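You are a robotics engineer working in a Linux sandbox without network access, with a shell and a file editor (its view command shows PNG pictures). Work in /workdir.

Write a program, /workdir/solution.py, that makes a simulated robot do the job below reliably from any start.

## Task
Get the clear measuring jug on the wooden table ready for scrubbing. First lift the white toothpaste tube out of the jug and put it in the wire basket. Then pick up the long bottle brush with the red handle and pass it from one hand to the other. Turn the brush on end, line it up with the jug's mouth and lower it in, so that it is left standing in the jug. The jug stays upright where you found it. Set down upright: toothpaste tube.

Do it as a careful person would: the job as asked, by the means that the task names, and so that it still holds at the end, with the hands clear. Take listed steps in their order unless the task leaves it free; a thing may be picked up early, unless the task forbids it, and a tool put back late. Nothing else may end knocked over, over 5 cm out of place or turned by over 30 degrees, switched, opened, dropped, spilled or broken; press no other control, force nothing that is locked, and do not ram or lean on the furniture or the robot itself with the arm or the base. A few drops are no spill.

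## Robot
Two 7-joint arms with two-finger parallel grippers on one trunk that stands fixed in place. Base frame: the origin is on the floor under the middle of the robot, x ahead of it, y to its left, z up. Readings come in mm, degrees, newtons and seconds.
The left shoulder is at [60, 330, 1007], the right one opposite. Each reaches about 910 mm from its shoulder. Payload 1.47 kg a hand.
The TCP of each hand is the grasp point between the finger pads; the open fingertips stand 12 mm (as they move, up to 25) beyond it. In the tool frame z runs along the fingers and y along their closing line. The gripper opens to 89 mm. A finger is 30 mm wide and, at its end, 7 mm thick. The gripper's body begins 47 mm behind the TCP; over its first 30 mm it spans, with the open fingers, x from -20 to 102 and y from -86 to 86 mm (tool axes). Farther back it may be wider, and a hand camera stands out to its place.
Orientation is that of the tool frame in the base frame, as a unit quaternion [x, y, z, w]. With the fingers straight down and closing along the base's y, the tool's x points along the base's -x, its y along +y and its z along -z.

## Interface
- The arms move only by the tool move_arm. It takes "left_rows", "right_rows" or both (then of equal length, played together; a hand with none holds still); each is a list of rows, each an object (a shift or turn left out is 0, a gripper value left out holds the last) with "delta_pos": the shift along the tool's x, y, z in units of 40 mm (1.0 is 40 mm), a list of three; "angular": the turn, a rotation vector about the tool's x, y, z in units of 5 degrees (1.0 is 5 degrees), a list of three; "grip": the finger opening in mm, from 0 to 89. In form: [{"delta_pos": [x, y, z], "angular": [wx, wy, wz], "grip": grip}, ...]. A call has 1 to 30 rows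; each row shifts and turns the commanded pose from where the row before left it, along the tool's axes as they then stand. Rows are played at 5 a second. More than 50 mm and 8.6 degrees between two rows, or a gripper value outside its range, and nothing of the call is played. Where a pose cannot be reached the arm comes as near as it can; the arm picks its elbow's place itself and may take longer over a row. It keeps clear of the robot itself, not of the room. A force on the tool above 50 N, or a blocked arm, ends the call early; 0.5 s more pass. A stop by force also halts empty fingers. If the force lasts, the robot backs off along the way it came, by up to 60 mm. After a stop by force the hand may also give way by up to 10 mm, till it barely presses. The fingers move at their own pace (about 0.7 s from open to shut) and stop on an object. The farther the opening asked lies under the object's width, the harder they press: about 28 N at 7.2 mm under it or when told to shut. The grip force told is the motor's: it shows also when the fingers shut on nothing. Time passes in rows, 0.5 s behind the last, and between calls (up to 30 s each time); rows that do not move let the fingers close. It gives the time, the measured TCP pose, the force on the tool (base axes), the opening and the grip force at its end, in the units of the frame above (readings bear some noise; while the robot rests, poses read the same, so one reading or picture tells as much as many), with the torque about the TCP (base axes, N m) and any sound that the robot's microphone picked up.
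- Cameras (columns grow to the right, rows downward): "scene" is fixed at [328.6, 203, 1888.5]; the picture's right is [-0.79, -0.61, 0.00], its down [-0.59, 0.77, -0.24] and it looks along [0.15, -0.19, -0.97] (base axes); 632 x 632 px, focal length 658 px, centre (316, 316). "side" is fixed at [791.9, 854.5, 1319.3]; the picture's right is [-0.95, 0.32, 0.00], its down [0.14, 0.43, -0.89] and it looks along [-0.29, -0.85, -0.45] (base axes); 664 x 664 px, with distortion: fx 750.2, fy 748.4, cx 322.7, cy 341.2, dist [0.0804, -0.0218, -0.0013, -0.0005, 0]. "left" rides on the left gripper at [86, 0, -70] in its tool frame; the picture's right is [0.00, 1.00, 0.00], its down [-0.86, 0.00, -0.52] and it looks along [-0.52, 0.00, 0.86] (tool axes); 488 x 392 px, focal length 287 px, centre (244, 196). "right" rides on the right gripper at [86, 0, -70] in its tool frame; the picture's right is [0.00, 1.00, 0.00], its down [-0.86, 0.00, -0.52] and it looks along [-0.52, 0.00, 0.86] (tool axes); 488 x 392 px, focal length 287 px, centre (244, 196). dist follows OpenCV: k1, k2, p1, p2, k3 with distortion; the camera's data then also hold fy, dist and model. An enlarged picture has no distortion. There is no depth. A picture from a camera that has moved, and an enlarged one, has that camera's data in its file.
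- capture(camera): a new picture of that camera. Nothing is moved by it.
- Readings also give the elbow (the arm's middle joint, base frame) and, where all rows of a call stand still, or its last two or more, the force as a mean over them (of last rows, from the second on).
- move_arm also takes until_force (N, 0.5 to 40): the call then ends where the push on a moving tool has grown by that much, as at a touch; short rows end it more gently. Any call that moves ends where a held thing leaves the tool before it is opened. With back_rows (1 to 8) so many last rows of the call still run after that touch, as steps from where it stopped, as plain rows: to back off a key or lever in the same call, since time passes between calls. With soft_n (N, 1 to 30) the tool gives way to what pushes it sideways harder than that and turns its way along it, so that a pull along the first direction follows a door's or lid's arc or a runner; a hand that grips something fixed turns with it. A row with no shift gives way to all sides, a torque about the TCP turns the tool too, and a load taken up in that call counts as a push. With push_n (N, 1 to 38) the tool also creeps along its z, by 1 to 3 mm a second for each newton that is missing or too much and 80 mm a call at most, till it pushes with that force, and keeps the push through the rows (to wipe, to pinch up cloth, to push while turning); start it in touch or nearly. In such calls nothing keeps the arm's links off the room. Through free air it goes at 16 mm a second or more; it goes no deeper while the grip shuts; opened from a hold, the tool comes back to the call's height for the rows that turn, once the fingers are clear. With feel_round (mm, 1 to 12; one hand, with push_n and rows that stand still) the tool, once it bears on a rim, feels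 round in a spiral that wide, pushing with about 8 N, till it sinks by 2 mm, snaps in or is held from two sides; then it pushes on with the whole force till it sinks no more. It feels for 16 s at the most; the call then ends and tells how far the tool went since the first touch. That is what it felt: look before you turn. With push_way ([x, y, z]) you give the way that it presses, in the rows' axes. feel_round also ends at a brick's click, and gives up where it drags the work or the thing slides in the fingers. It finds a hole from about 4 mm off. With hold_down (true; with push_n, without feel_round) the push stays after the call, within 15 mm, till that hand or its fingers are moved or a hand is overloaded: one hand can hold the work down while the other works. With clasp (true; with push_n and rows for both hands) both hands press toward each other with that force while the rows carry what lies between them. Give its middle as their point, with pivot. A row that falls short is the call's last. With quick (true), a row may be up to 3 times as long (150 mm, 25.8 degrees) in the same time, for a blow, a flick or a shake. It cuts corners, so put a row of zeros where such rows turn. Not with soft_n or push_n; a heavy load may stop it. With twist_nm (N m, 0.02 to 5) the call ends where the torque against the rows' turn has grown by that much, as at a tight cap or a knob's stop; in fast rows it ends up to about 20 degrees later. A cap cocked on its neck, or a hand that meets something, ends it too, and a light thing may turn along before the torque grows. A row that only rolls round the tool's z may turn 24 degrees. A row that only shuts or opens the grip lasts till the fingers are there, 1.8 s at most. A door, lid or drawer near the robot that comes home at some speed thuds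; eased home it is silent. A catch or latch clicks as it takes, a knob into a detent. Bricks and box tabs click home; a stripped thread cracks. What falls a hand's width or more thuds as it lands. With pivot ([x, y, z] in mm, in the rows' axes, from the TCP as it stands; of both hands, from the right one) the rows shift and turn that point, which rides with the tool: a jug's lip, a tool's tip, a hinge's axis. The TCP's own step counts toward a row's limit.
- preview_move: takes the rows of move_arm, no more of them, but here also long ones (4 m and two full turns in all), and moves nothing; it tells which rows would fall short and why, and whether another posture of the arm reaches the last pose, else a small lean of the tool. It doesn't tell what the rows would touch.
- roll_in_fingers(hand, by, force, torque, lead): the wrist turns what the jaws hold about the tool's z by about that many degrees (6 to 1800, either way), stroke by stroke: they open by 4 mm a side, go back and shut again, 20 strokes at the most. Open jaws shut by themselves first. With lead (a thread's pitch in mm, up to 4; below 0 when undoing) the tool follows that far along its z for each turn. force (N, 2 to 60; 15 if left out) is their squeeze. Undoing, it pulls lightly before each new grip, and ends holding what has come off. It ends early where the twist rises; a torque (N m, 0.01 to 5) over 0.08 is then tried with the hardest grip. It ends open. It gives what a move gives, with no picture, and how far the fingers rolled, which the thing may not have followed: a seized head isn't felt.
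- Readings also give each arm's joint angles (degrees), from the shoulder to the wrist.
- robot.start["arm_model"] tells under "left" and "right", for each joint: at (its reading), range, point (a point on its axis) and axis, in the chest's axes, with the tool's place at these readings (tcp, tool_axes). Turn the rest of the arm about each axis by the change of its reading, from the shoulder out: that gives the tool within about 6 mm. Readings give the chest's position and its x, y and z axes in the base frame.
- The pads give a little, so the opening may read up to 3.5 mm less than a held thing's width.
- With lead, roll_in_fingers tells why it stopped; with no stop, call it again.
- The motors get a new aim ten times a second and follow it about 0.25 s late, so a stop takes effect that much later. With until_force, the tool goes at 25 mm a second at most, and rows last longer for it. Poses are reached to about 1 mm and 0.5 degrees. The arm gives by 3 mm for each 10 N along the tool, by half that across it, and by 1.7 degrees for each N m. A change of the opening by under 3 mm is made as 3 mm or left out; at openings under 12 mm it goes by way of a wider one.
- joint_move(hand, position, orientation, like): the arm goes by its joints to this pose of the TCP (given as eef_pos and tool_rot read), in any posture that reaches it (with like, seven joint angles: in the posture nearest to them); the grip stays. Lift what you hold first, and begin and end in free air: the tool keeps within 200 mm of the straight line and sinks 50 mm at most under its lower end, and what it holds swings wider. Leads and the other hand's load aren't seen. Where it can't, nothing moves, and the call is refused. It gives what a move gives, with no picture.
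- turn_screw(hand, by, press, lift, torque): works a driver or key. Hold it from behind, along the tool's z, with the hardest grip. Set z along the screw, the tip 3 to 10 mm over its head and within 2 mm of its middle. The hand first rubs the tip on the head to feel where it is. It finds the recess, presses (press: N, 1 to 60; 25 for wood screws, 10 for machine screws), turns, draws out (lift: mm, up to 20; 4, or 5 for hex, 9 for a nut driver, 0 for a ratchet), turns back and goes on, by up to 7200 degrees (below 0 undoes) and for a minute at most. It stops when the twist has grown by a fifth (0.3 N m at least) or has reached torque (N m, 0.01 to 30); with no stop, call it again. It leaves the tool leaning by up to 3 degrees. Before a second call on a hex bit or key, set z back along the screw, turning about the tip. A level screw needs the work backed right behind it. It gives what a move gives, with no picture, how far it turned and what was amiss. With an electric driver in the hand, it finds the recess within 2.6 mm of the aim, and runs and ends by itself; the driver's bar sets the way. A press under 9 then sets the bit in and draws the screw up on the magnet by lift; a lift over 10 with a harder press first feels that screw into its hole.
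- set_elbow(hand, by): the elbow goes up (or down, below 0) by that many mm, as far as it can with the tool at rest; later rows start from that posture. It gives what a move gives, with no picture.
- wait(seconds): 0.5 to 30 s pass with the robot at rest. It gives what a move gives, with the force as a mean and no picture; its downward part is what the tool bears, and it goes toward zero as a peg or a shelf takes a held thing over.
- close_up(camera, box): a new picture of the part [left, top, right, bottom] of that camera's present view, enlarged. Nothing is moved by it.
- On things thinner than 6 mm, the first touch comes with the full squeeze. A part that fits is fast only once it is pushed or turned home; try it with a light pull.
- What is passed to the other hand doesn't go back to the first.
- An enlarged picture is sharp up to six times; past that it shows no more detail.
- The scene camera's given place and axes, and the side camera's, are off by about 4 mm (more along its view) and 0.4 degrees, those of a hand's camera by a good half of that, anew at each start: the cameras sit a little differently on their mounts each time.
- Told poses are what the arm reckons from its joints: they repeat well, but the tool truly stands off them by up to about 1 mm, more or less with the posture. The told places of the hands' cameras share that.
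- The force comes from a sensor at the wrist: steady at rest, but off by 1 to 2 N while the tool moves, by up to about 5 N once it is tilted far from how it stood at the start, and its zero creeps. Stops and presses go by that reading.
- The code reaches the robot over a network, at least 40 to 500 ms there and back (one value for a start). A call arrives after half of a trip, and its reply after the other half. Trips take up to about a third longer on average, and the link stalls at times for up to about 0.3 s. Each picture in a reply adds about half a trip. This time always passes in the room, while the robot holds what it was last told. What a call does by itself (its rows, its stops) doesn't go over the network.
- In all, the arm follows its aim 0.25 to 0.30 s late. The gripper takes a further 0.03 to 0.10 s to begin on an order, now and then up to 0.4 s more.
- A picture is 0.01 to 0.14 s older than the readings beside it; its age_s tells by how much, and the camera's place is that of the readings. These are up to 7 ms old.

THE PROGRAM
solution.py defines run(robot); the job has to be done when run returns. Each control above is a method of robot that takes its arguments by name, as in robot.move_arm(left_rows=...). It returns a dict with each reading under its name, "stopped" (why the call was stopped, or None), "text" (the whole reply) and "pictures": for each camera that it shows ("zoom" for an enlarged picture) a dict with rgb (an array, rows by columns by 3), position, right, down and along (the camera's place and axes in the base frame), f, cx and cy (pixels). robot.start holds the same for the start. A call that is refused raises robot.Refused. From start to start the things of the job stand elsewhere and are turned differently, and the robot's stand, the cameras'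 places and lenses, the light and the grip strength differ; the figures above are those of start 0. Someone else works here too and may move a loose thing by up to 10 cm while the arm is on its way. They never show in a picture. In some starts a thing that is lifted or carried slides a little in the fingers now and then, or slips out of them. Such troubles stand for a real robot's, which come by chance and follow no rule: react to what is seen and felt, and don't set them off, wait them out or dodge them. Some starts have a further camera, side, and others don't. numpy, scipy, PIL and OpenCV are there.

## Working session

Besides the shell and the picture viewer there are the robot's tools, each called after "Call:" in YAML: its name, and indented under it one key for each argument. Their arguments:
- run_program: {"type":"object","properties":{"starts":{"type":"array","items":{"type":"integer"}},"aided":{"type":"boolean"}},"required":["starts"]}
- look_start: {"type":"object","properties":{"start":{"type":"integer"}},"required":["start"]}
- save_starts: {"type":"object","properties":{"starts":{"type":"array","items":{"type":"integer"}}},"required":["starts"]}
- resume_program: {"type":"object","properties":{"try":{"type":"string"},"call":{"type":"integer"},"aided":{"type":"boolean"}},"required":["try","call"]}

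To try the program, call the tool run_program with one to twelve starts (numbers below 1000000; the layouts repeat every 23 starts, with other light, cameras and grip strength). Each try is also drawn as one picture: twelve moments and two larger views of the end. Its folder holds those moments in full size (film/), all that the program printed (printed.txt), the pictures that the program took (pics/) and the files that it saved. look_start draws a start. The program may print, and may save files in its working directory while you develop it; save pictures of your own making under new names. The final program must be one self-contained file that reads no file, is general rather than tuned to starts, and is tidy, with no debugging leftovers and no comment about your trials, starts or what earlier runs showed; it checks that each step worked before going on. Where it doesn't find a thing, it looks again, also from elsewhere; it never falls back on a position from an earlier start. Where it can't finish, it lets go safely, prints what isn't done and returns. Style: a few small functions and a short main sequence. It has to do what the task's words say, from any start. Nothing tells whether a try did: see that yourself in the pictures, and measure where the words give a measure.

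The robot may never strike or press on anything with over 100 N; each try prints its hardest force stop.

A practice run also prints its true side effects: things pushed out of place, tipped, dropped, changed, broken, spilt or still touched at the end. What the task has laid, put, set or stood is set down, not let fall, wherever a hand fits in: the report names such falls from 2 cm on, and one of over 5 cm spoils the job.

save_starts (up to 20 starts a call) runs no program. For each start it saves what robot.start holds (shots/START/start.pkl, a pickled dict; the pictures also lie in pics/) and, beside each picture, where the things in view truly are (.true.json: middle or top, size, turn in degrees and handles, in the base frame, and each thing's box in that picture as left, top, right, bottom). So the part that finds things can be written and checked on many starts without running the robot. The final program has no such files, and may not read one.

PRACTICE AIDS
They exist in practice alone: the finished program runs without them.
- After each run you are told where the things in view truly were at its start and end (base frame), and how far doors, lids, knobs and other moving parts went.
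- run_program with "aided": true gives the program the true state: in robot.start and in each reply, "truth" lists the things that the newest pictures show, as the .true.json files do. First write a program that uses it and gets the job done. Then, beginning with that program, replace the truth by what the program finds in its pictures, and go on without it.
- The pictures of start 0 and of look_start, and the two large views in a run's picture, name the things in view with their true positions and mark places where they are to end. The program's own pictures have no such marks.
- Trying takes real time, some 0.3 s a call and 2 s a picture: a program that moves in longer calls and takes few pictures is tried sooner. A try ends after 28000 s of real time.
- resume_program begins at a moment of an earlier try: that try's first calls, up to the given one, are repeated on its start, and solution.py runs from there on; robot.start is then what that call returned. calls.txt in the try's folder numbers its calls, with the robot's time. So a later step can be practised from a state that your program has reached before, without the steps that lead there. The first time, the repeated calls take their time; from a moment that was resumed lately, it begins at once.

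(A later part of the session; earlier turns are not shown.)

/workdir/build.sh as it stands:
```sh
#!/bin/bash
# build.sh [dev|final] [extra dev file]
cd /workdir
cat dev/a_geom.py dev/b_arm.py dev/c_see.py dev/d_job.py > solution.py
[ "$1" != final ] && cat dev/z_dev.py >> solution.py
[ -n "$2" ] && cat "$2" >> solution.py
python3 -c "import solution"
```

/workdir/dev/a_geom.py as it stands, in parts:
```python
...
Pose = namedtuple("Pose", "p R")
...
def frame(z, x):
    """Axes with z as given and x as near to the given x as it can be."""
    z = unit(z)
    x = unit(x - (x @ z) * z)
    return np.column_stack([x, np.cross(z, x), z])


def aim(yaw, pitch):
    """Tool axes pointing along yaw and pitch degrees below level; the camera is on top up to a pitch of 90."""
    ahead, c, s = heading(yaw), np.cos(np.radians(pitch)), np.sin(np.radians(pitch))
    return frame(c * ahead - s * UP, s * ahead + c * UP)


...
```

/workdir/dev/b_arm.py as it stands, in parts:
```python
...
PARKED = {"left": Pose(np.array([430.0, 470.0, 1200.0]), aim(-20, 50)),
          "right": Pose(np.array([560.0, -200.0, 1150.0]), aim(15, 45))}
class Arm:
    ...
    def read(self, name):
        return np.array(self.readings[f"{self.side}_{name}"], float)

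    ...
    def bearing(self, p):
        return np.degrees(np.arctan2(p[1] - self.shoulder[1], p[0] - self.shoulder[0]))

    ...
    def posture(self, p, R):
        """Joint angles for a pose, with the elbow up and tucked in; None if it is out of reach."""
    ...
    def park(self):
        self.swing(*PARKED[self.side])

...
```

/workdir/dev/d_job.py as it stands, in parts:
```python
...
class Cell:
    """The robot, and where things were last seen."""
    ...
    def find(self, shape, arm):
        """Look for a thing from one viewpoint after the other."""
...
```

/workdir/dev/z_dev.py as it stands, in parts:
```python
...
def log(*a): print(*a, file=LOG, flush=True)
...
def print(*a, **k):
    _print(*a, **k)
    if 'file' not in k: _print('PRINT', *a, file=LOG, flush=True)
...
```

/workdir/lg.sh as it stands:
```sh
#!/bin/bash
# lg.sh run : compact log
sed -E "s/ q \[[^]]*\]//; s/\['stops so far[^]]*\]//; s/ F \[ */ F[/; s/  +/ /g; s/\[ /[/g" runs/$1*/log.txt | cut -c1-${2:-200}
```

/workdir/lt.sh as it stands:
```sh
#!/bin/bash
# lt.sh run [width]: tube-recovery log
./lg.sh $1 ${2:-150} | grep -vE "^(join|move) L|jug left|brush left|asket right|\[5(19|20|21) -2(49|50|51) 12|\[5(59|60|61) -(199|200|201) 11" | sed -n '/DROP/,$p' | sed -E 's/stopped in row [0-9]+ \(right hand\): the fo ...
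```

Call:
run_program:
  starts: [22,16,18,19,20,21]
  aided: true

```text
start 22: the program ran to its end; ended at 223 s after 130 calls; force stops 0; side effects: none; picture: runs/025_start22/film.png
truly, at the start (base frame, mm): toothpaste tube middle [780.0, 43.0, 836.0], turned -90.0 degrees; basket top [590.0, -290.0, 755.0], turned -58.0 degrees; bottle brush middle [694.0, 224.0, 782.0], turned -24.0 degrees; measuring jug middle [780.0, 28.0, 822.0], turned -90.0 degrees; wire basket middle [590.0, -290.0, 825.0], turned -58.0 degrees
truly, at the end (base frame, mm): toothpaste tube middle [622.0, -275.0, 837.0], turned -85.0 degrees; basket top [590.0, -290.0, 755.0], turned -58.0 degrees; bottle brush middle [694.0, 224.0, 782.0], turned -24.0 degrees; measuring jug middle [780.0, 28.0, 822.0], turned -90.0 degrees; wire basket middle [590.0, -290.0, 825.0], turned -58.0 degrees; navy bottle lid middle [1044.0, -182.0, 922.0], turned to -0.0 degrees (shut 0.0, open 150.0); wet wipe middle [929.0, -186.0, 759.0], its own corners [[940.0, -166.0, 756.0], [976.0, -143.0, 753.0], [883.0, -235.0, 770.0], [888.0, -245.0, 750.0]], 27% lying open
truly, parts that move: navy bottle lid turns from 0 (shut) to 150 (open) degrees: -0 at the start, -0 to -0 on the way, -0 at the end; navy bottle lid turns from 0 (shut) to 150 (open) degrees: -0 at the start, -0 to -0 on the way, -0 at the end; cream bottle lid turns from 0 (shut) to 150 (open) degrees: -0 at the start, -0 to -0 on the way, -0 at the end; yellow bottle lid turns from 0 (shut) to 150 (open) degrees: -0 at the start, -0 to -0 on the way, -0 at the end; navy bottle lid turns from 0 (shut) to 150 (open) degrees: -0 at the start, -0 to -0 on the way, -0 at the end
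DROP way 0.51 [ 698. -120. 1092.]
move_tube: test drop
Done.

start 16: the program ran to its end; ended at 357 s after 237 calls; force stops 0; side effects: none; picture: runs/025_start16/film.png
truly, at the start (base frame, mm): toothpaste tube middle [730.0, 32.0, 836.0], turned -90.0 degrees; basket top [601.0, -350.0, 755.0], turned 179.0 degrees; bottle brush middle [622.0, 354.0, 782.0], turned 81.0 degrees; measuring jug middle [730.0, 17.0, 822.0], turned -90.0 degrees; wire basket middle [601.0, -350.0, 825.0], turned 179.0 degrees
truly, at the end (base frame, mm): toothpaste tube middle [613.0, -349.0, 837.0], turned 88.0 degrees; basket top [601.0, -350.0, 755.0], turned 179.0 degrees; bottle brush middle [622.0, 354.0, 782.0], turned 81.0 degrees; measuring jug middle [730.0, 17.0, 822.0], turned -90.0 degrees; wire basket middle [601.0, -350.0, 825.0], turned 179.0 degrees
truly, parts that move: navy bottle lid turns from 0 (shut) to 150 (open) degrees: -0 at the start, -0 to -0 on the way, -0 at the end; navy bottle lid turns from 0 (shut) to 150 (open) degrees: -0 at the start, -0 to -0 on the way, -0 at the end; cream bottle lid turns from 0 (shut) to 150 (open) degrees: -0 at the start, -0 to -0 on the way, -0 at the end; yellow bottle lid turns from 0 (shut) to 150 (open) degrees: -0 at the start, -0 to -0 on the way, -0 at the end; navy bottle lid turns from 0 (shut) to 150 (open) degrees: -0 at the start, -0 to -0 on the way, -0 at the end
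DROP way 0.58 [ 655. -188. 1092.]
move_tube: test drop
move_tube: the right hand finds no room to take or put the thing as it is
move_tube: the toothpaste tube slipped out of the right hand
move_tube: the right hand finds no room to take or put the thing as it is
move_tube: the right hand finds no room to take or put the thing as it is
move_tube: the toothpaste tube slipped out of the right hand
move_tube: the right hand finds no room to take or put the thing as it is
move_tube: the toothpaste tube slipped out of the right hand
Not done: the tube is not standing in the basket, and the brush is not in the jug.

start 18: the program ran to its end; ended at 108 s after 79 calls; force stops 0; side effects: toothpaste tube was dropped, not set down; toothpaste tube was let fall 6 cm into its place; picture: runs/025_start18/film.png
truly, at the start (base frame, mm): toothpaste tube middle [730.0, 123.0, 836.0], turned -90.0 degrees; basket top [577.0, -270.0, 755.0], turned 116.0 degrees; bottle brush middle [590.0, 357.0, 782.0], turned 81.0 degrees; measuring jug middle [730.0, 108.0, 822.0], turned -90.0 degrees; wire basket middle [577.0, -270.0, 825.0], turned 116.0 degrees
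truly, at the end (base frame, mm): toothpaste tube middle [611.0, -264.0, 837.0], turned -83.0 degrees; basket top [577.0, -270.0, 755.0], turned 116.0 degrees; bottle brush middle [590.0, 357.0, 782.0], turned 81.0 degrees; measuring jug middle [730.0, 108.0, 822.0], turned -90.0 degrees; wire basket middle [577.0, -270.0, 825.0], turned 116.0 degrees; navy bottle lid middle [995.0, -103.0, 922.0], turned to -0.0 degrees (shut 0.0, open 150.0); fresh wet wipe middle [932.0, -333.0, 775.0], its own corners [[862.0, -383.0, 766.0], [862.0, -383.0, 767.0], [1017.0, -350.0, 776.0], [1017.0, -350.0, 776.0]], 54% lying open; wet wipes pack middle [926.0, -328.0, 768.0]; wet wipe middle [879.0, -86.0, 759.0], its own corners [[890.0, -67.0, 756.0], [925.0, -44.0, 753.0], [830.0, -133.0, 772.0], [838.0, -145.0, 750.0]], 27% lying open; wipe pile middle [935.0, -331.0, 762.0], turned -80.0 degrees
truly, parts that move: navy bottle lid turns from 0 (shut) to 150 (open) degrees: -0 at the start, -0 to -0 on the way, -0 at the end; navy bottle lid turns from 0 (shut) to 150 (open) degrees: -0 at the start, -0 to -0 on the way, -0 at the end; cream bottle lid turns from 0 (shut) to 150 (open) degrees: -0 at the start, -0 to -0 on the way, -0 at the end; yellow bottle lid turns from 0 (shut) to 150 (open) degrees: -0 at the start, -0 to -0 on the way, -0 at the end; navy bottle lid turns from 0 (shut) to 150 (open) degrees: -0 at the start, -0 to -0 on the way, -0 at the end
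DROP basket 1.00 [ 611. -262.  966.]
move_tube: test drop
Done.

start 19: the program ran to its end; ended at 159 s after 110 calls; force stops 0; side effects: none; picture: runs/025_start19/film.png
truly, at the start (base frame, mm): toothpaste tube middle [730.0, 132.0, 836.0], turned -90.0 degrees; basket top [558.0, -243.0, 755.0], turned -135.0 degrees; bottle brush middle [507.0, 210.0, 782.0], turned 78.0 degrees; measuring jug middle [730.0, 117.0, 822.0], turned -90.0 degrees; wire basket middle [558.0, -243.0, 825.0], turned -135.0 degrees
truly, at the end (base frame, mm): toothpaste tube middle [571.0, -253.0, 837.0], turned 5.0 degrees; basket top [558.0, -243.0, 755.0], turned -135.0 degrees; bottle brush middle [507.0, 210.0, 782.0], turned 78.0 degrees; measuring jug middle [732.0, 116.0, 822.0], turned -88.0 degrees; wire basket middle [558.0, -243.0, 825.0], turned -135.0 degrees; wet wipe middle [878.0, -136.0, 759.0], its own corners [[890.0, -117.0, 756.0], [925.0, -95.0, 753.0], [830.0, -183.0, 772.0], [838.0, -195.0, 750.0]], 27% lying open
truly, parts that move: cream bottle lid turns from 0 (shut) to 150 (open) degrees: -0 at the start, -0 to -0 on the way, -0 at the end; yellow bottle lid turns from 0 (shut) to 150 (open) degrees: -0 at the start, -0 to -0 on the way, -0 at the end; navy bottle lid turns from 0 (shut) to 150 (open) degrees: -0 at the start, -0 to -0 on the way, -0 at the end; navy bottle lid turns from 0 (shut) to 150 (open) degrees: -0 at the start, -0 to -0 on the way, -0 at the end; navy bottle lid turns from 0 (shut) to 150 (open) degrees: -0 at the start, -0 to -0 on the way, -0 at the end
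move_tube: the toothpaste tube slipped out of the right hand
DROP jug 0.07 [ 722.  110. 1090.]
move_tube: test drop
Done.

start 20: the program ran to its end; ended at 755 s after 378 calls; force stops 0; side effects: none; picture: runs/025_start20/film.png
truly, at the start (base frame, mm): toothpaste tube middle [780.0, 26.0, 836.0], turned -90.0 degrees; basket top [582.0, -309.0, 755.0], turned 15.0 degrees; bottle brush middle [612.0, 358.0, 782.0], turned 82.0 degrees; measuring jug middle [780.0, 11.0, 822.0], turned -90.0 degrees
truly, at the end (base frame, mm): toothpaste tube middle [607.0, -13.0, 832.0], turned 129.0 degrees; basket top [584.0, -264.0, 755.0], turned 31.0 degrees; bottle brush middle [612.0, 358.0, 782.0], turned 82.0 degrees; measuring jug middle [780.0, 11.0, 822.0], turned -90.0 degrees; wire basket middle [584.0, -264.0, 825.0], turned 31.0 degrees
truly, parts that move: navy bottle lid turns from 0 (shut) to 150 (open) degrees: -0 at the start, -0 to -0 on the way, -0 at the end; navy bottle lid turns from 0 (shut) to 150 (open) degrees: -0 at the start, -0 to -0 on the way, -0 at the end; cream bottle lid turns from 0 (shut) to 150 (open) degrees: -0 at the start, -0 to -0 on the way, -0 at the end; yellow bottle lid turns from 0 (shut) to 150 (open) degrees: -0 at the start, -0 to -0 on the way, -0 at the end
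DROP basket 1.00 [ 587. -315. 1056.]
move_tube: test drop
move_tube: the fallen tube could not be stood up
move_tube: stopped in row 8 (right hand): the arm was blocked (forearm on something outside); the commanded pose is now the measured one
move_tube: stopped in row 12 (right hand): the arm was blocked (forearm on something outside); the commanded pose is now the measured one
move_tube: stopped in row 9 (right hand): the arm was blocked (forearm on something outside); the commanded pose is now the measured one
move_tube: stopped in row 9 (right hand): the arm was blocked (forearm on something outside); the commanded pose is now the measured one
move_tube: stopped in row 9 (right hand): the arm was blocked (forearm on something outside); the commanded pose is now the measured one
move_tube: stopped in row 10 (right hand): the arm was blocked (forearm on something outside); the commanded pose is now the measured one
Not done: the tube is not standing in the basket, and the brush is not in the jug.

start 21: the program ran to its end; ended at 277 s after 186 calls; force stops 0; side effects: toothpaste tube tipped; toothpaste tube was dropped, not set down; toothpaste tube was let fall 25 cm into its place; picture: runs/025_start21/film.png
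truly, at the start (base frame, mm): toothpaste tube middle [780.0, 97.0, 836.0], turned -90.0 degrees; basket top [582.0, -205.0, 755.0], turned 16.0 degrees; bottle brush middle [577.0, 353.0, 782.0], turned -135.0 degrees; measuring jug middle [780.0, 82.0, 822.0], turned -90.0 degrees; wire basket middle [582.0, -205.0, 825.0], turned 16.0 degrees
truly, at the end (base frame, mm): toothpaste tube middle [786.0, -155.0, 761.0], turned 45.0 degrees; basket top [582.0, -205.0, 755.0], turned 16.0 degrees; bottle brush middle [577.0, 353.0, 782.0], turned -135.0 degrees; measuring jug middle [780.0, 82.0, 822.0], turned -90.0 degrees; wire basket middle [582.0, -205.0, 825.0], turned 16.0 degrees
truly, parts that move: navy bottle lid turns from 0 (shut) to 150 (open) degrees: -0 at the start, -0 to -0 on the way, -0 at the end; navy bottle lid turns from 0 (shut) to 150 (open) degrees: -0 at the start, -0 to -0 on the way, -0 at the end; cream bottle lid turns from 0 (shut) to 150 (open) degrees: -0 at the start, -0 to -0 on the way, -0 at the end; yellow bottle lid turns from 0 (shut) to 150 (open) degrees: -0 at the start, -0 to -0 on the way, -0 at the end; navy bottle lid turns from 0 (shut) to 150 (open) degrees: -0 at the start, -0 to -0 on the way, -0 at the end
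move_tube: the toothpaste tube slipped out of the right hand
move_tube: the toothpaste tube slipped out of the right hand
DROP way 0.23 [ 739.   37. 1091.]
move_tube: test drop
move_tube: the right hand finds no room to take or put the thing as it is
move_tube: the right hand finds no room to take or put the thing as it is
move_tube: the right hand finds no room to take or put the thing as it is
move_tube: the right hand finds no room to take or put the thing as it is
move_tube: the right hand finds no room to take or put the thing as it is
Not done: the tube is not standing in the basket, and the brush is not in the jug.
```

```bash
cd /workdir && sed -i 's/| sed -E .s\/stopped in row/| grep -v "^wait" | sed -E '"'"'s\/stopped in row/' lt.sh && ./lt.sh 025_start16 400 | cut -c1-120 | grep -vE "tube right|op 7[12]\.. 0\.|op 5[67]\.. 0\." | head -70
```

```text
PRINT DROP way 0.58 [655. -188. 1092.]
move R t42 [655 -188 1092] y-3 p38 F[-0.1 0.3 -0.4] op 88.7 0.2 ['heard: thud']
PRINT move_tube: test drop
move R t44 [600 -185 1135] y-3 p38 F[0. 0.3 -0.4] op 88.7 0.1 
join R t64 [555 -203 1100] y14 p45 F[0. 0.2 -0.3] op 88.7 0.1 
SPOT#10 tube left+right t68 0.45/0.65/0.67 ok p [611 -166 756] tilt 90 (true 97) err [2 -3 -5] 0deg
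PRINT move_tube: the right hand finds no room to take or put the thing as it is
move R t73 [507 -216 1149] y14 p45 F[0.2 0.1 -0.5] op 88.7 0.1 
join R t94 [659 -151 1099] y17 p70 F[0.5 0.4 -0.5] op 88.7 0.2 
SPOT#14 tube left+right t96 0.40/0.72/0.74 ok p [608 -164 766] tilt 95 (true 97) err [1 -1 -2] 0deg
CHOSE cost 23 room 60 [575. -89. 783.] z [18.1 -41. -89.4] x [-36. 81.9 -44.8] 0.2s
join R t105 [537 -4 970] y-66 p63 F[-0.2 0. 0. ] op 88.7 0.0 
move R t114 [580 -100 782] y-66 p63 F[-0.1 0.1 -0.3] op 43.9 24.9 
move R t116 [578 -100 858] y-65 p63 F[-0.2 0.1 0. ] op 2.0 3.0 stopped in row 5 (right hand): the held thing left the to
PRINT move_tube: the toothpaste tube slipped out of the right hand
move R t117 [579 -99 858] y-65 p63 F[0. 0.1 -0.5] op 46.4 0.0 
move R t120 [578 -100 1000] y-65 p63 F[-0.1 0. -0.4] op 46.4 0.2 
join R t139 [660 -159 1100] y15 p70 F[0. 0.4 -0.7] op 46.4 0.0 
SPOT#20 tube left+right t142 0.45/0.70/0.73 ok p [607 -167 749] tilt 87 (true 97) err [3 -6 -9] 0deg
PRINT move_tube: the right hand finds no room to take or put the thing as it is
SPOT#24 tube left+right t171 0.38/0.72/0.74 ok p [605 -163 750] tilt 89 (true 97) err [1 -3 -10] 0deg
PRINT move_tube: the right hand finds no room to take or put the thing as it is
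SPOT#28 tube left+right t199 0.41/0.73/0.75 ok p [607 -160 768] tilt 96 (true 97) err [1 -1 -2] 0deg
CHOSE cost 24 room 55 [574. -84. 785.] z [14.5 -45.4 -87.9] x [-37.6 79.7 -47.3] 0.2s
move R t217 [578 -92 785] y-72 p61 F[-0.1 -0.1 -0.2] op 43.9 24.5 
move R t218 [578 -92 870] y-71 p61 F[-0.2 -0.3 -0.5] op 0.0 15.6 stopped in row 5 (right hand): the held thing left the 
PRINT move_tube: the toothpaste tube slipped out of the right hand
move R t219 [578 -92 870] y-71 p61 F[-0.1 -0.3 -0.4] op 45.2 0.0 
move R t222 [577 -92 1000] y-71 p61 F[0.1 -0.1 -0.1] op 45.2 0.0 
join R t240 [658 -153 1099] y16 p70 F[0.2 -0.1 -0.3] op 45.2 0.1 
SPOT#34 tube left+right t243 0.43/0.69/0.71 ok p [606 -149 754] tilt 88 (true 97) err [3 -5 -5] 0deg
PRINT move_tube: the right hand finds no room to take or put the thing as it is
SPOT#38 tube left+right t271 0.41/0.72/0.75 ok p [607 -145 769] tilt 95 (true 97) err [2 -2 1] 0deg
CHOSE cost 24 room 54 [572. -72. 784.] z [18.1 -41.9 -89. ] x [-39. 80. -45.6] 0.2s
move R t281 [535 16 970] y-66 p63 F[-0.2 -0.1 -0.1] op 58.0 0.1 
move R t284 [560 -51 828] y-65 p63 F[0.2 -0.2 0. ] op 58.0 0.1 
move R t287 [572 -73 783] y-66 p63 F[0. -0.2 -0.4] op 58.0 0.1 
move R t289 [571 -73 784] y-66 p63 F[-0.1 -0.3 -0.2] op 44.8 24.3 
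move R t292 [570 -73 1024] y-66 p63 F[0.3 -0.7 -1.3] op 44.8 24.5 
CHOSE cost 14 room 74 [522. 7. 829.] z [75. 54.7 -37.3] x [30.1 22. 92.8] 0.7s
REFUSED joint_move right [522.5 7.2 1017. ] it found no way there; nothing moved
join R t292 [570 -73 1024] y-66 p63 F[0.3 -0.7 -1.3] op 44.8 24.5 
move R t298 [522 7 1016] y36 p22 F[0.3 0.3 -1.8] op 44.8 25.2 
move R t301 [524 8 880] y36 p22 F[0.6 0. -2.1] op 44.8 24.8 
move R t306 [522 8 824] y36 p21 F[0.3 0.5 -0.6] op 44.8 24.9 TOUCH
SPOT#41 tube left+right t322 0.91/0.95 ok p [541 24 754] tilt 0 (true 0) err [1 4 4] 1deg
CHOSE cost 25 room 77 [541. 24. 904.] z [66.5 47.8 -57.4] x [46.6 33.5 81.9] 0.1s
move R t333 [538 19 904] y36 p35 F[0.1 0.1 -0.2] op 55.3 24.9 
move R t336 [537 20 1094] y36 p35 F[0.5 0.1 -1.4] op 55.3 24.4 
SPOT#44 tube left t336 0.95/0.96 ok p [542 24 939] tilt 1 (true 0) err [1 3 -1] 1deg
CHOSE cost 4 room 34 [613. -348. 909.] z [80.8 -2.7 -58.8] x [58.8 -2. 80.9] 0.2s
join R t338 [612 -351 1096] y-2 p36 F[-0.3 -0.4 -1.5] op 55.3 24.0 
SPOT#45 asket left+right t340 0.31/0.30/0.36 ok p [603 -346 750] tilt 0 (true 0) err [2 4 0] 0deg
SPOT#46 tube left t340 0.70/0.71 ok p [617 -348 938] tilt 0 (true 1) err [3 1 -6] 1deg
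move R t346 [613 -348 1080] y-2 p36 F[0.2 0.2 -0.5] op 48.4 0.0 stopped in row 5 (right hand): the held thing left the t
PRINT move_tube: the toothpaste tube slipped out of the right hand
PRINT Not done: the tube is not standing in the basket, and the brush is not in the jug.
```

```bash
cd /workdir && ./lt.sh 025_start20 400 | cut -c1-120 | grep -vE "tube right|op 7[12]\.. 0\.|op 5[67]\.. 0\." | head -52; grep -m3 -B3 blocked runs/025_start20/log.txt | cut -c1-330 | head -8;  grep "asket right" runs/025_start20/log.txt | cut -c1-110; ./lt.sh 025_start21 | head -9
```

```text
PRINT DROP basket 1.00 [587. -315. 1056.]
move R t53 [587 -315 1057] y5 p32 F[0.5 -0.3 -0.4] op 88.4 0.1 ['heard: thud']
PRINT move_tube: test drop
move R t55 [527 -319 1094] y4 p32 F[0. -0.3 -0.2] op 88.4 0.0 
join R t78 [642 -316 1100] y2 p70 F[0.4 -0.3 -0.4] op 88.4 0.1 
SPOT#10 tube left+right t82 0.43/0.95/0.97 ok p [527 -330 775] tilt 96 (true 96) err [-2 -1 0] 0deg
CHOSE cost 101 room 24 [552. -330. 779.] z [-1.7 -0.5 -100. ] x [100. 1.9 -1.7] 0.2s
join R t89 [554 -329 970] y-153 p89 F[0. 0.3 0.1] op 88.4 0.0 
move R t100 [557 -333 780] y-172 p89 F[-0.1 -0.1 0.1] op 38.9 27.9 
move R t103 [557 -332 967] y-159 p89 F[0.4 -0.1 -1.4] op 38.9 27.4 
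CHOSE cost 201 room 90 [565. 86. 788.] z [0.7 -8.8 -99.6] x [7.8 -99.3 8.8] 0.7s
join R t111 [565 86 1001] y-83 p85 F[0.2 0.5 -0.9] op 38.9 28.1 
move R t114 [564 86 838] y-87 p85 F[0.4 0.8 -1. ] op 38.9 27.7 
move R t119 [565 84 776] y-87 p85 F[0.7 0.5 0.3] op 38.9 27.8 TOUCH
SPOT#13 tube left+right t135 0.33/0.89/0.97 ok p [562 114 772] tilt 96 (true 96) err [0 4 2] 0deg
CHOSE cost 30 room 43 [569. 17. 783.] z [-3.7 33.8 -94. ] x [6. -93.9 -34. ] 0.2s
move R t153 [570 9 784] y97 p70 F[-0.5 -0.2 0.2] op 48.4 27.8 
move R t157 [571 9 1040] y97 p70 F[-0.4 -0.7 -1.4] op 48.4 27.6 
CHOSE cost 15 room 38 [581. -21. 846.] z [83.4 49.4 -24.6] x [21.1 12.5 96.9] 0.7s
REFUSED joint_move right [581.1 -21.2 1034.4] it found no way there; nothing moved
join R t157 [571 9 1040] y97 p70 F[-0.4 -0.7 -1.4] op 48.4 27.6 
move R t165 [581 -21 1034] y31 p15 F[0.1 -1.5 -2.2] op 48.4 27.7 
move R t168 [582 -21 899] y30 p14 F[0.2 -1.4 -1.9] op 48.4 27.7 stopped in row 6 (right hand): the arm was blocked (fore
move R t171 [583 -21 902] y30 p13 F[0.1 -1.3 -2. ] op 48.4 27.8 stopped in row 3 (right hand): the arm was blocked (fore
SPOT#16 tube left+right t181 0.35/0.97/0.99 ok p [611 -10 770] tilt 95 (true 97) err [1 2 2] 0deg
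CHOSE cost 23 room 71 [540. -45. 784.] z [39.3 21.6 -89.4] x [-80.4 -39.1 -44.8] 0.3s
move R t203 [535 -48 785] y29 p63 F[-0.1 -0.4 0.2] op 45.5 27.5 
move R t206 [534 -48 1022] y29 p63 F[0. -0.5 -1.6] op 45.5 27.3 
CHOSE cost 15 room 38 [582. -21. 828.] z [79.7 47.3 -37.5] x [32.3 19.1 92.7] 0.7s
REFUSED joint_move right [581.7 -20.8 1015.6] it found no way there; nothing moved
join R t206 [534 -48 1022] y29 p63 F[0. -0.5 -1.6] op 45.5 27.3 
move R t210 [548 -38 1019] y58 p52 F[-0.2 -0.7 -1.3] op 45.5 27.6 ['right hand out of reach, approached as far as the ar
move R t218 [548 -41 900] y58 p52 F[0.4 -1.1 -1.9] op 45.5 28.1 
move R t225 [548 -42 797] y58 p52 F[-0.3 -1.1 -2. ] op 45.5 27.1 TOUCH
move R t228 [548 -42 793] y58 p52 F[0.1 -1. -1.8] op 45.5 28.1 TOUCH
move R t231 [548 -42 790] y58 p52 F[0.3 -1.3 -2.1] op 45.5 27.8 TOUCH
move R t234 [548 -41 788] y58 p52 F[0. -1. -0.2] op 45.5 27.6 TOUCH
SPOT#19 tube left+right t248 0.39/0.88/0.89 ok p [632 -23 770] tilt 94 (true 97) err [1 -2 3] 0deg
CHOSE cost 24 room 123 [551. -15. 787.] z [45.4 4.4 -89. ] x [-88.4 14.7 -44.4] 0.2s
move R t258 [457 -24 970] y5 p63 F[0.3 -0.2 -0.1] op 58.3 0.1 
move R t262 [527 -12 832] y5 p63 F[0.1 0.1 -0.4] op 58.3 0.1 
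move R t266 [545 -12 786] y5 p63 F[0.5 0.2 -0.1] op 58.3 0.1 
move R t268 [545 -11 787] y5 p63 F[0.3 -0.7 0. ] op 45.2 27.4 
move R t272 [544 -12 1024] y4 p63 F[0.2 -0.2 -1.8] op 45.2 27.8 
CHOSE cost 15 room 38 [580. -22. 829.] z [79.9 47.4 -37.1] x [31.9 18.9 92.9] 0.7s
REFUSED joint_move right [580.4 -21.6 1016.9] it found no way there; nothing moved
join R t272 [544 -12 1024] y4 p63 F[0.2 -0.2 -1.8] op 45.2 27.8 
move R t279 [581 -23 1018] y32 p22 F[0.5 -1.2 -1.7] op 45.2 27.6 
move R t281 [581 -23 994] y32 p22 F[0.5 -1. -1.7] op 45.2 27.7 ['right hand out of reach, approached as far as the arm c
move R t289 [581 -25 876] y32 p22 F[0.3 -1.2 -1.8] op 45.2 27.6 
move R t293 [581 -26 834] y32 p22 F[0.6 -1.5 -0.7] op 45.2 27.5 TOUCH
PRINT move_tube: the fallen tube could not be stood up
REFUSED joint_move right [ 581.1  -21.2 1034.4] it found no way there; nothing moved
join R t157 [ 571    9 1040] y97 p70 F [-0.4 -0.7 -1.4] op 48.4 27.6 q [ 23  21   5  81  18  72 108] out65  
move R t165 [ 581  -21 1034] y31 p15 F [ 0.1 -1.5 -2.2] op 48.4 27.7 q [ 85  24 -65 137 -17 -49  31] out41  
move R t168 [582 -21 899] y30 p14 F [ 0.2 -1.4 -1.9] op 48.4 27.7 q [ 72  50 -49 134  -4 -68  37] out-40 stopped in row 6 (right hand): the arm was blocked (forearm on something outside ['the right forearm leant on something, up to 28 N']
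wait R t169 [582 -21 899] y30 p14 F [ 0.2 -1.5 -1.8] op 48.4 27.6 q [ 72  50 -49 134  -4 -68  37] out-114  ['the right forearm leant on something, up to 8 N']
move R t171 [583 -21 902] y30 p13 F [ 0.1 -1.3 -2. ] op 48.4 27.8 q [ 72  50 -48 133  -3 -68  37] out-114 stopped in row 3 (right hand): the arm was blocked (forearm on something outside ['the right forearm leant on something, up to 53 N']
--
SPOT#30  tube left t362 0.62/0.65 ok p [ 588 -314  945] tilt 1 (true 1) err [-1 -2 -5] 1deg
SPOT#2 asket right t14 0.81/0.80 ok p [ 583 -315  750] tilt 0 (true 0) err [ 1 -6  0] 0deg
SPOT#9 asket right t73 0.77/0.78/0.79 ok p [ 583 -314  750] tilt 0 (true 0) err [ 1 -5  0] 1deg
SPOT#24 asket right t323 0.77/0.78/0.77 ok p [ 585 -315  750] tilt 0 (true 0) err [ 1 -5  0] 0deg
SPOT#33 asket right t418 0.80/0.80/0.80 ok p [ 586 -281  750] tilt 0 (true 0) err [ 1 -5  0] 0deg
SPOT#42 asket right t513 0.80/0.80/0.79 ok p [ 585 -270  750] tilt 0 (true 0) err [ 1 -6  0] 0deg
SPOT#48 asket right t576 0.79/0.80/0.79 ok p [ 585 -269  750] tilt 0 (true 0) err [ 1 -5  0] 0deg
SPOT#54 asket right t641 0.79/0.80/0.80 ok p [ 585 -269  750] tilt 0 (true 0) err [ 1 -5  0] 0deg
SPOT#60 asket right t703 0.80/0.80/0.80 ok p [ 585 -269  750] tilt 0 (true 0) err [ 1 -5  0] 0deg
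PRINT DROP way 0.23 [739. 37. 1091.]
move R t125 [739 37 1092] y17 p31 F[-0.2 -0.2 -0.2] op 88.8 0.0 ['heard: thud']
PRINT move_tube: test drop
move R t127 [682 19 1127] y17 p31 F[-0.2 -0.4 -0.1] op 88.8 0.1 
join R t147 [664 -12 1100] y28 p45 F[0. -0.2 0.1] op 88.8 0.1 
SPOT#22 tube left+right t149 0.41/0.83/0.94 ok p [724 -88 781] tilt 97 (true 97) err [-4 10 10] 0deg WRONG
PRINT move_tube: the right hand finds no room to take or put the thing as it is
move R t156 [620 -35 1149] y28 p45 F[-0.1 -0.4 0.1] op 88.8 0.1 
join R t176 [629 -122 1100] y20 p45 F[0.1 -0.3 0. ] op 88.8 0.1 
```

```bash
cd /workdir && for f in runs/0{19,2[0-5]}*/log.txt; do python3 - "$f" <<'EOF'
import sys,re
L=open(sys.argv[1]).read().split('\n')
for i,l in enumerate(L):
    if l.startswith('REFUSED'):
        s=lambda l: re.sub(r' +',' ',' '.join(re.findall(r'\[[ \d-]+\] y\S+ p\S+|q \[[^\]]*\]',l)))
        nxt=[m for m in L[i+2:i+4] if m[:6]=='move '+L[i+1][5]]
        print(sys.argv[1][5:16],L[i+1][5],s(L[i+1]),'->',re.sub(r' +',' ',l[l.find('['):l.find(']')+1]),s(nxt[0]) if nxt else '')
EOF
done | sed 's/\[ /[/g' | cut -c1-190
```

```text
019_start3/ R [682 -11 1222] y35 p11 q [5 14 12 96 -67 -19 152] -> [678.2 -1. 1232.6] [678 -1 1232] y28 p15 q [41 19 -25 70 -141 -20 148]
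021_start12 R [729 92 1092] y0 p35 q [37 37 1 66 -51 41 67] -> [559. -369.1 1086.2] [559 -368 1084] y-5 p18 q [28 -26 -35 138 -151 10 138]
021_start6/ R [733 109 1090] y-1 p35 q [39 42 1 57 -50 46 66] -> [604.2 -373.9 1093.5] [604 -374 1092] y-4 p29 q [11 -12 -26 129 -98 -6 89]
021_start9/ R [777 73 1091] y-2 p35 q [34 47 2 50 -47 44 60] -> [606.9 -319.6 1090.6] [608 -320 1090] y1 p29 q [9 -11 -19 131 -87 -8 78]
023_start6/ R [733 109 1092] y-1 p35 q [60 47 -39 60 -12 37 51] -> [601.8 -377.6 1095.5] [603 -378 1096] y-5 p27 q [143 13 -162 136 -68 -16 63]
024_start16 L [498 -105 1140] y-70 p-5 q [-35 74 100 132 1 -29 -73] -> [531.7 -78.9 1140. ] [532 -79 1140] y-70 p-5 q [-39 77 99 129 -1 -22 -73]
025_start16 R [570 -73 1024] y-66 p63 q [41 22 -4 81 -25 83 -76] -> [522.5 7.2 1017. ] [522 7 1016] y36 p22 q [145 -27 -94 142 33 -44 -46]
025_start20 R [571 9 1040] y97 p70 q [23 21 5 81 18 72 108] -> [581.1 -21.2 1034.4] [581 -21 1034] y31 p15 q [85 24 -65 137 -17 -49 31]
025_start20 R [534 -48 1022] y29 p63 q [-54 -21 78 120 33 41 161] -> [581.7 -20.8 1015.6] [548 -38 1019] y58 p52 q [-73 -49 77 118 86 71 175]
025_start20 R [544 -12 1024] y4 p63 q [29 4 9 112 -22 44 -121] -> [580.4 -21.6 1016.9] [581 -23 1018] y32 p22 q [31 4 0 118 175 11 -175]
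025_start20 R [604 -15 1090] y40 p35 q [32 15 -16 89 -136 -31 130] -> [587.2 -314.8 1104.4] [587 -314 1106] y2 p34 q [-8 -7 7 110 -171 -22 171]
025_start20 R [606 -17 1092] y40 p35 q [30 15 -14 88 -135 -31 129] -> [587.7 -281. 1104.2] [588 -281 1103] y5 p35 q [0 -7 4 109 -176 -22 176]
025_start22 R [578 98 1038] y101 p71 q [30 36 6 60 14 77 111] -> [583.5 38.4 1032.9] [583 39 1033] y35 p14 q [80 27 -55 130 -17 -47 32]
```

```bash
cd /workdir && cat > dev/x3.py <<'EOF'

def _run(robot):
    cell = Cell(robot); arm = cell.right
    cell.left.park()
    def jm(p, R, q):
        try:
            arm.readings.update(robot.r.joint_move(hand='right', position=p.tolist(), orientation=Rotation.from_matrix(R).as_quat().tolist(), **({} if q is None else {'like': q.tolist()})))
            return 'ok %s' % arm.read('joint angles').round().astype(int)
        except robot.Refused: return 'NO'
    for p, pitch in (((581,-21,1034),14),((581,-21,1034),22),((581,-21,1034),28),((581,-21,1034),35),((581,-21,1150),14),((581,-21,1150),22),((640,30,1034),14),((640,30,1034),22),((522,7,1017),22),((602,-378,1096),27),((602,-378,1096),32),((606,-320,1090),29),((560,-369,1086),18)):
        p = np.array(p, float); R = aim(arm.bearing(p), pitch)
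        for name, start in (('park', PARKED['right']), ('low', Pose(np.array([571, 9, 1040.]), frame(np.array([-.04, .34, -.94]), np.array([0, -1., 0]))))):
            jm(*PARKED['right'], arm.posture(*PARKED['right'])); jm(*start, arm.posture(*start))
            q = arm.posture(p, R)
            a = jm(p, R, q)
            log('RES', p, pitch, name, None if q is None else q.round().astype(int), a, jm(p, R, None) if a == 'NO' else '')
EOF
./build.sh dev dev/x3.py
```

```text
(no output)
```

Call:
run_program:
  starts: [20]
  aided: true

```text
start 20: the program ran to its end; ended at 206 s after 79 calls; force stops 0; side effects: none; picture: runs/026_start20/film.png
truly, at the start (base frame, mm): toothpaste tube middle [780.0, 26.0, 836.0], turned -90.0 degrees; basket top [582.0, -309.0, 755.0], turned 15.0 degrees; bottle brush middle [612.0, 358.0, 782.0], turned 82.0 degrees; measuring jug middle [780.0, 11.0, 822.0], turned -90.0 degrees
truly, at the end (base frame, mm): toothpaste tube middle [780.0, 26.0, 836.0], turned -90.0 degrees; basket top [582.0, -309.0, 755.0], turned 15.0 degrees; bottle brush middle [612.0, 358.0, 782.0], turned 82.0 degrees; measuring jug middle [780.0, 11.0, 822.0], turned -90.0 degrees; wire basket middle [582.0, -309.0, 825.0], turned 15.0 degrees
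truly, parts that move: navy bottle lid turns from 0 (shut) to 150 (open) degrees: -0 at the start, -0 to -0 on the way, -0 at the end
```

```bash
cd /workdir && grep RES runs/026*/log.txt | sed -E 's/ +/ /g; s/\[ /[/g'
```

```text
RES [581. -21. 1034.] 14 park [29 12 2 139 0 -47 -1] ok [28 12 3 139 0 -47 -1] 
RES [581. -21. 1034.] 14 low [32 12 -2 139 0 -47 1] ok [33 12 -2 139 0 -47 1] 
RES [581. -21. 1034.] 22 park [28 7 3 138 1 -33 -1] ok [24 7 7 138 2 -33 -2] 
RES [581. -21. 1034.] 22 low [32 7 -1 138 0 -33 0] ok [30 7 0 138 0 -33 0] 
RES [581. -21. 1034.] 28 park [29 4 2 136 1 -22 -1] ok [22 4 10 136 4 -22 -4] 
RES [581. -21. 1034.] 28 low [31 4 -1 136 0 -22 0] ok [41 4 -12 136 -5 -22 4] 
RES [581. -21. 1034.] 35 park [30 2 1 133 1 -10 -1] ok [27 2 4 133 4 -10 -4] 
RES [581. -21. 1034.] 35 low [32 2 -3 133 -6 -10 6] ok [26 2 2 133 -9 -10 8] 
RES [581. -21. 1150.] 14 park [28 -3 2 134 0 -27 0] ok [26 -3 4 134 -1 -27 1] 
RES [581. -21. 1150.] 14 low [28 -3 3 134 0 -27 0] ok [23 -3 7 134 -2 -27 2] 
RES [581. -21. 1150.] 22 park [30 -6 0 131 0 -13 0] ok [34 -6 -2 130 5 -13 -5] 
RES [581. -21. 1150.] 22 low [26 -6 3 130 -8 -13 7] ok [27 -6 2 130 -8 -13 7] 
RES [640. 30. 1034.] 14 park [30 23 2 122 1 -41 -1] ok [29 24 3 121 1 -41 -2] 
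RES [640. 30. 1034.] 14 low [35 23 -4 121 -1 -41 2] ok [34 23 -3 121 -1 -41 1] 
RES [640. 30. 1034.] 22 park [30 19 2 121 1 -28 -2] ok [28 19 4 121 2 -28 -3] 
RES [640. 30. 1034.] 22 low [35 19 -4 121 -3 -28 3] ok [35 19 -4 121 -2 -28 3] 
RES [522. 7. 1017.] 22 park [33 4 3 145 0 -38 0] ok [34 4 2 145 0 -38 -1] 
RES [522. 7. 1017.] 22 low [36 4 0 145 0 -38 0] ok [43 4 -7 145 0 -37 0] 
RES [602. -378. 1096.] 27 park [-5 -14 0 145 1 -14 -1] ok [-4 -14 -1 145 2 -13 -2] 
RES [602. -378. 1096.] 27 low [-8 -14 1 145 -7 -14 6] ok [-8 -14 0 144 -12 -14 10] 
RES [602. -378. 1096.] 32 park [-5 -15 0 142 1 -4 0] ok [-5 -15 0 142 0 -4 0] 
RES [602. -378. 1096.] 32 low [-4 -15 -2 142 -6 -4 5] ok [-3 -15 -3 142 -8 -4 6] 
RES [606. -320. 1090.] 29 park [1 -14 0 144 1 -11 -1] ok [3 -14 -1 144 4 -11 -4] 
RES [606. -320. 1090.] 29 low [0 -14 0 144 -7 -11 7] ok [-3 -14 0 143 -16 -11 14] 
RES [560. -369. 1086.] 18 park [-3 -17 -1 157 1 -32 -1] ok [0 -17 -4 157 2 -32 -2] 
RES [560. -369. 1086.] 18 low [-9 -17 3 157 -3 -32 3] ok [-10 -17 4 157 -4 -32 4] 
```

```bash
cd /workdir && python3 - <<'EOF'
import glob,re
for f in sorted(glob.glob('runs/02[0-5]*/log.txt')):
    L=open(f).read().split('\n');prev=None
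    for i,l in enumerate(L):
        m=re.match(r'(join|move|wait) R .*op ([\d.]+) ([\d.]+) q \[([^\]]*)\]',l)
        if not m: continue
        q=[int(v) for v in m.group(4).split()]
        if m.group(1)=='join' and float(m.group(3))>10 and not L[i-1].startswith('REFUSED') and (q[5]<6 or prev[5]<6): print(f[5:16],'op',m.group(2),prev,'->',q)
        prev=q
EOF
```

```text
020_start0/ op 55.1 [41, 48, 0, 48, -48, 48, 63] -> [-1, -36, 13, 155, 32, 5, -24]
020_start0/ op 17.2 [34, 26, 8, 124, 10, -51, 86] -> [23, 15, 6, 109, 2, -34, 87]
020_start0/ op 17.2 [23, 15, 6, 109, 2, -34, 87] -> [31, 16, -4, 109, -1, -34, 2]
020_start13 op 55.8 [40, 53, 3, 42, -38, 39, 45] -> [6, -22, 17, 142, 28, 4, -22]
020_start13 op 55.8 [6, -22, 17, 142, 28, 4, -22] -> [7, -26, 22, 145, 40, 6, -31]
020_start13 op 17.3 [32, 25, 7, 125, 5, -48, 86] -> [24, 16, 5, 109, 2, -34, 87]
020_start13 op 17.3 [24, 16, 5, 109, 2, -34, 87] -> [30, 15, -4, 109, -2, -34, 3]
020_start2/ op 55.2 [40, 44, 1, 54, -50, 47, 66] -> [0, -20, 15, 142, 24, 4, -19]
020_start2/ op 55.2 [0, -20, 15, 142, 24, 4, -19] -> [4, -21, 18, 143, 31, 2, -24]
020_start2/ op 17.2 [33, 26, 8, 124, 7, -49, 86] -> [23, 16, 6, 109, 2, -34, 87]
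020_start2/ op 17.2 [23, 16, 6, 109, 2, -34, 87] -> [31, 15, -3, 109, -1, -34, 2]
020_start7/ op 55.7 [41, 45, 1, 52, -48, 46, 64] -> [18, -10, 7, 136, 9, -2, -8]
020_start7/ op 55.7 [18, -10, 7, 136, 9, -2, -8] -> [14, -7, 7, 133, 7, 1, -5]
020_start7/ op 19.2 [32, 25, 8, 125, 7, -50, 88] -> [23, 15, 6, 109, 1, -34, 87]
020_start7/ op 19.2 [23, 15, 6, 109, 1, -34, 87] -> [30, 16, -3, 109, -1, -34, 2]
021_start1/ op 55.6 [27, 17, 6, 95, -60, 32, 75] -> [-18, -12, 11, 136, 13, 2, -11]
021_start1/ op 17.3 [33, 25, 7, 125, 7, -50, 88] -> [24, 15, 5, 109, 1, -34, 87]
021_start1/ op 17.3 [24, 15, 5, 109, 1, -34, 87] -> [31, 16, -3, 109, -1, -35, 2]
021_start11 op 55.5 [26, 26, 7, 83, -58, 33, 70] -> [-21, -12, 13, 136, 19, 0, -15]
021_start11 op 55.5 [-21, -12, 13, 136, 19, 0, -15] -> [-23, -12, 17, 136, 16, 2, -12]
021_start11 op 55.5 [-23, -12, 17, 136, 16, 2, -12] -> [-15, -17, 9, 139, 14, 3, -11]
021_start11 op 55.5 [-15, -17, 9, 139, 14, 3, -11] -> [-13, -20, 11, 142, 14, 4, -11]
021_start11 op 55.5 [-13, -20, 11, 142, 14, 4, -11] -> [35, 26, -6, 84, -50, 30, 67]
021_start11 op 55.2 [-19, -14, 10, 136, 11, 6, -8] -> [-29, -6, 28, 128, 13, 4, -10]
021_start11 op 55.2 [-29, -6, 28, 128, 13, 4, -10] -> [-28, -4, 31, 126, 9, 6, -7]
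021_start11 op 55.2 [-28, -4, 31, 126, 9, 6, -7] -> [-22, -7, 28, 131, 19, 0, -16]
021_start11 op 55.2 [-22, -7, 28, 131, 19, 0, -16] -> [34, 25, -4, 84, -51, 30, 67]
021_start11 op 55.2 [26, 26, 6, 83, -57, 33, 69] -> [-21, -12, 12, 136, 16, 1, -13]
021_start11 op 55.2 [-21, -12, 12, 136, 16, 1, -13] -> [-22, -11, 15, 133, 13, 4, -10]
021_start11 op 55.2 [-22, -11, 15, 133, 13, 4, -10] -> [-8, -19, 14, 140, 20, 5, -15]
021_start11 op 55.2 [-8, -19, 14, 140, 20, 5, -15] -> [-10, -11, 17, 134, 17, 2, -13]
021_start11 op 17.2 [34, 26, 8, 124, 8, -49, 84] -> [23, 16, 6, 109, 2, -34, 87]
021_start11 op 17.2 [23, 16, 6, 109, 2, -34, 87] -> [32, 16, -5, 109, -2, -34, 3]
021_start12 op 55.6 [28, -26, -35, 138, -151, 10, 138] -> [-20, -20, 4, 133, -108, -15, 103]
021_start12 op 55.6 [38, 35, 1, 69, -53, 41, 69] -> [-9, -20, 8, 143, 15, 4, -12]
021_start12 op 17.2 [34, 26, 8, 124, 9, -50, 86] -> [23, 15, 6, 109, 2, -34, 87]
021_start12 op 17.2 [23, 15, 6, 109, 2, -34, 87] -> [30, 16, -2, 109, 0, -34, 1]
021_start4/ op 55.6 [36, 52, 2, 42, -45, 46, 56] -> [-8, -14, 14, 137, 15, 4, -12]
021_start4/ op 55.6 [-8, -14, 14, 137, 15, 4, -12] -> [-5, -20, 14, 140, 17, 9, -13]
021_start5/ op 17.3 [34, 25, 7, 124, 7, -48, 86] -> [24, 16, 5, 109, 1, -34, 88]
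021_start5/ op 17.3 [24, 16, 5, 109, 1, -34, 88] -> [31, 16, -4, 109, -2, -34, 3]
021_start6/ op 55.3 [11, -12, -26, 129, -98, -6, 89] -> [-11, -17, 8, 139, 10, 4, -7]
021_start6/ op 55.3 [-11, -17, 8, 139, 10, 4, -7] -> [-11, -18, 13, 141, 17, 4, -13]
021_start6/ op 55.3 [-11, -18, 13, 141, 17, 4, -13] -> [-8, -15, 14, 138, 17, 4, -13]
021_start6/ op 17.1 [32, 25, 8, 125, 8, -50, 88] -> [23, 15, 6, 109, 1, -34, 88]
021_start6/ op 17.1 [23, 15, 6, 109, 1, -34, 88] -> [32, 16, -5, 109, -2, -34, 3]
021_start8/ op 17.2 [34, 26, 8, 124, 11, -51, 86] -> [23, 16, 6, 109, 2, -34, 87]
021_start8/ op 17.2 [23, 16, 6, 109, 2, -34, 87] -> [31, 16, -4, 109, -1, -35, 2]
021_start9/ op 55.4 [9, -11, -19, 131, -87, -8, 78] -> [-26, -4, 26, 128, 9, 1, -7]
021_start9/ op 55.4 [-26, -4, 26, 128, 9, 1, -7] -> [-26, 0, 28, 123, -3, 2, 3]
021_start9/ op 55.4 [-26, 0, 28, 123, -3, 2, 3] -> [-14, -10, 20, 132, 15, 3, -12]
021_start9/ op 17.3 [33, 25, 8, 124, 8, -49, 85] -> [23, 15, 6, 109, 2, -34, 86]
021_start9/ op 17.3 [23, 15, 6, 109, 2, -34, 86] -> [33, 16, -6, 109, -1, -34, 3]
023_start10 op 55.8 [66, 42, -46, 72, -8, 30, 46] -> [9, -21, 5, 144, 9, 4, -7]
023_start10 op 17.3 [33, 25, 7, 124, 8, -49, 87] -> [24, 16, 5, 109, 2, -34, 87]
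023_start10 op 17.3 [24, 16, 5, 109, 2, -34, 87] -> [31, 16, -4, 109, 0, -34, 2]
023_start11 op 55.5 [72, 36, -54, 87, -1, 21, 37] -> [-7, -12, -6, 136, -6, 2, 5]
023_start11 op 18.5 [35, 26, 6, 124, 7, -50, 89] -> [26, 16, 3, 109, 2, -34, 88]
023_start11 op 18.5 [26, 16, 3, 109, 2, -34, 88] -> [32, 16, -5, 109, -1, -34, 3]
023_start12 op 55.6 [64, 43, -43, 70, -8, 29, 44] -> [-1, -22, -3, 148, -6, -2, 5]
023_start12 op 17.2 [36, 25, 5, 124, 8, -49, 88] -> [29, 16, -2, 109, 0, -34, 90]
023_start12 op 17.2 [29, 16, -2, 109, 0, -34, 90] -> [30, 16, -3, 109, -1, -34, 2]
023_start13 op 55.8 [48, 53, -17, 44, -18, 35, 38] -> [14, -22, 6, 145, 12, 2, -9]
023_start13 op 17.3 [36, 25, 5, 124, 9, -49, 87] -> [29, 16, -1, 109, -1, -34, 91]
023_start13 op 17.3 [29, 16, -1, 109, -1, -34, 91] -> [31, 16, -4, 109, -1, -34, 2]
023_start14 op 55.6 [65, 45, -44, 66, -8, 33, 48] -> [19, -1, -13, 125, -2, 2, 2]
023_start17 op 55.5 [58, 41, -45, 75, 0, 24, 35] -> [3, -3, -10, 126, -3, 4, 2]
023_start17 op 17.0 [36, 25, 4, 125, 5, -49, 89] -> [27, 16, 2, 109, 1, -34, 88]
023_start17 op 17.0 [27, 16, 2, 109, 1, -34, 88] -> [33, 16, -6, 109, -2, -34, 3]
023_start4/ op 55.6 [50, 55, -33, 44, -9, 40, 45] -> [4, -14, 0, 136, 2, 5, -2]
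023_start4/ op 20.3 [38, 26, 4, 124, 8, -49, 87] -> [26, 16, 2, 109, 0, -34, 89]
023_start4/ op 20.3 [26, 16, 2, 109, 0, -34, 89] -> [33, 16, -7, 109, -2, -35, 4]
023_start6/ op 55.3 [143, 13, -162, 136, -68, -16, 63] -> [-1, -16, -5, 139, -6, 3, 4]
023_start6/ op 17.1 [35, 25, 3, 125, 3, -49, 89] -> [27, 16, 1, 109, 1, -34, 89]
023_start6/ op 17.1 [27, 16, 1, 109, 1, -34, 89] -> [31, 16, -3, 109, 0, -35, 1]
024_start15 op 55.6 [58, 36, -33, 75, -25, 29, 55] -> [9, -18, 3, 141, -4, 4, 4]
024_start15 op 55.2 [-4, -18, 18, 142, 16, 2, -9] -> [9, -18, 5, 142, 8, 2, -6]
024_start16 op 41.6 [14, 18, 11, 94, 31, 74, 74] -> [-4, -12, -1, 139, -4, 0, 4]
024_start16 op 41.6 [-4, -12, -1, 139, -4, 0, 4] -> [-1, -6, -1, 133, -4, -1, 3]
024_start16 op 41.6 [-1, -6, -1, 133, -4, -1, 3] -> [-2, -33, -1, 161, -5, -7, 4]
024_start16 op 41.6 [-2, -33, -1, 161, -5, -7, 4] -> [-42, -37, 41, 160, 4, -11, 23]
024_start21 op 20.0 [6, 46, 39, 64, 3, 28, -36] -> [8, -10, 6, 134, 3, 3, -2]
024_start21 op 20.0 [8, -10, 6, 134, 3, 3, -2] -> [14, -8, 0, 144, 1, -22, 0]
024_start21 op 20.0 [14, -8, 0, 144, 1, -22, 0] -> [13, -10, 1, 136, 2, -1, -1]
024_start21 op 20.0 [13, -10, 1, 136, 2, -1, -1] -> [9, -25, -1, 154, -19, -12, 16]
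024_start21 op 20.0 [9, -25, -1, 154, -19, -12, 16] -> [12, 42, 27, 65, 17, 28, -43]
024_start21 op 20.0 [6, 49, 38, 57, 8, 35, -45] -> [9, -11, 7, 137, 12, -4, -10]
025_start16 op 55.3 [9, -7, 29, 130, 18, 1, -14] -> [-4, -14, 2, 138, 2, 2, -2]
025_start18 op 55.7 [60, 47, -36, 59, -15, 37, 51] -> [10, -13, -3, 137, -7, 2, 5]
025_start19 op 13.3 [51, 54, -29, 44, -12, 40, 45] -> [9, -23, -1, 151, 0, -7, 0]
025_start20 op 55.1 [54, 44, -40, 67, -3, 28, 37] -> [9, -18, -3, 144, 27, -4, -28]
025_start20 op 55.1 [72, -7, -73, 130, -153, 5, 145] -> [41, 1, -8, 119, 48, 8, -51]
025_start20 op 55.7 [-37, 23, 63, 117, -69, 0, 42] -> [13, 2, 19, 118, 47, 8, -52]
025_start20 op 55.7 [-42, 23, 67, 119, -66, 0, 40] -> [10, 2, 23, 118, 46, 7, -51]
025_start20 op 55.7 [-42, 23, 67, 119, -67, 0, 41] -> [12, 1, 21, 119, 47, 8, -52]
025_start20 op 55.7 [-45, 20, 73, 120, -56, 1, 32] -> [12, 2, 20, 118, 45, 7, -50]
025_start22 op 55.1 [30, 7, 5, 116, 0, 2, -1] -> [6, -11, 0, 134, 0, 3, 0]
```

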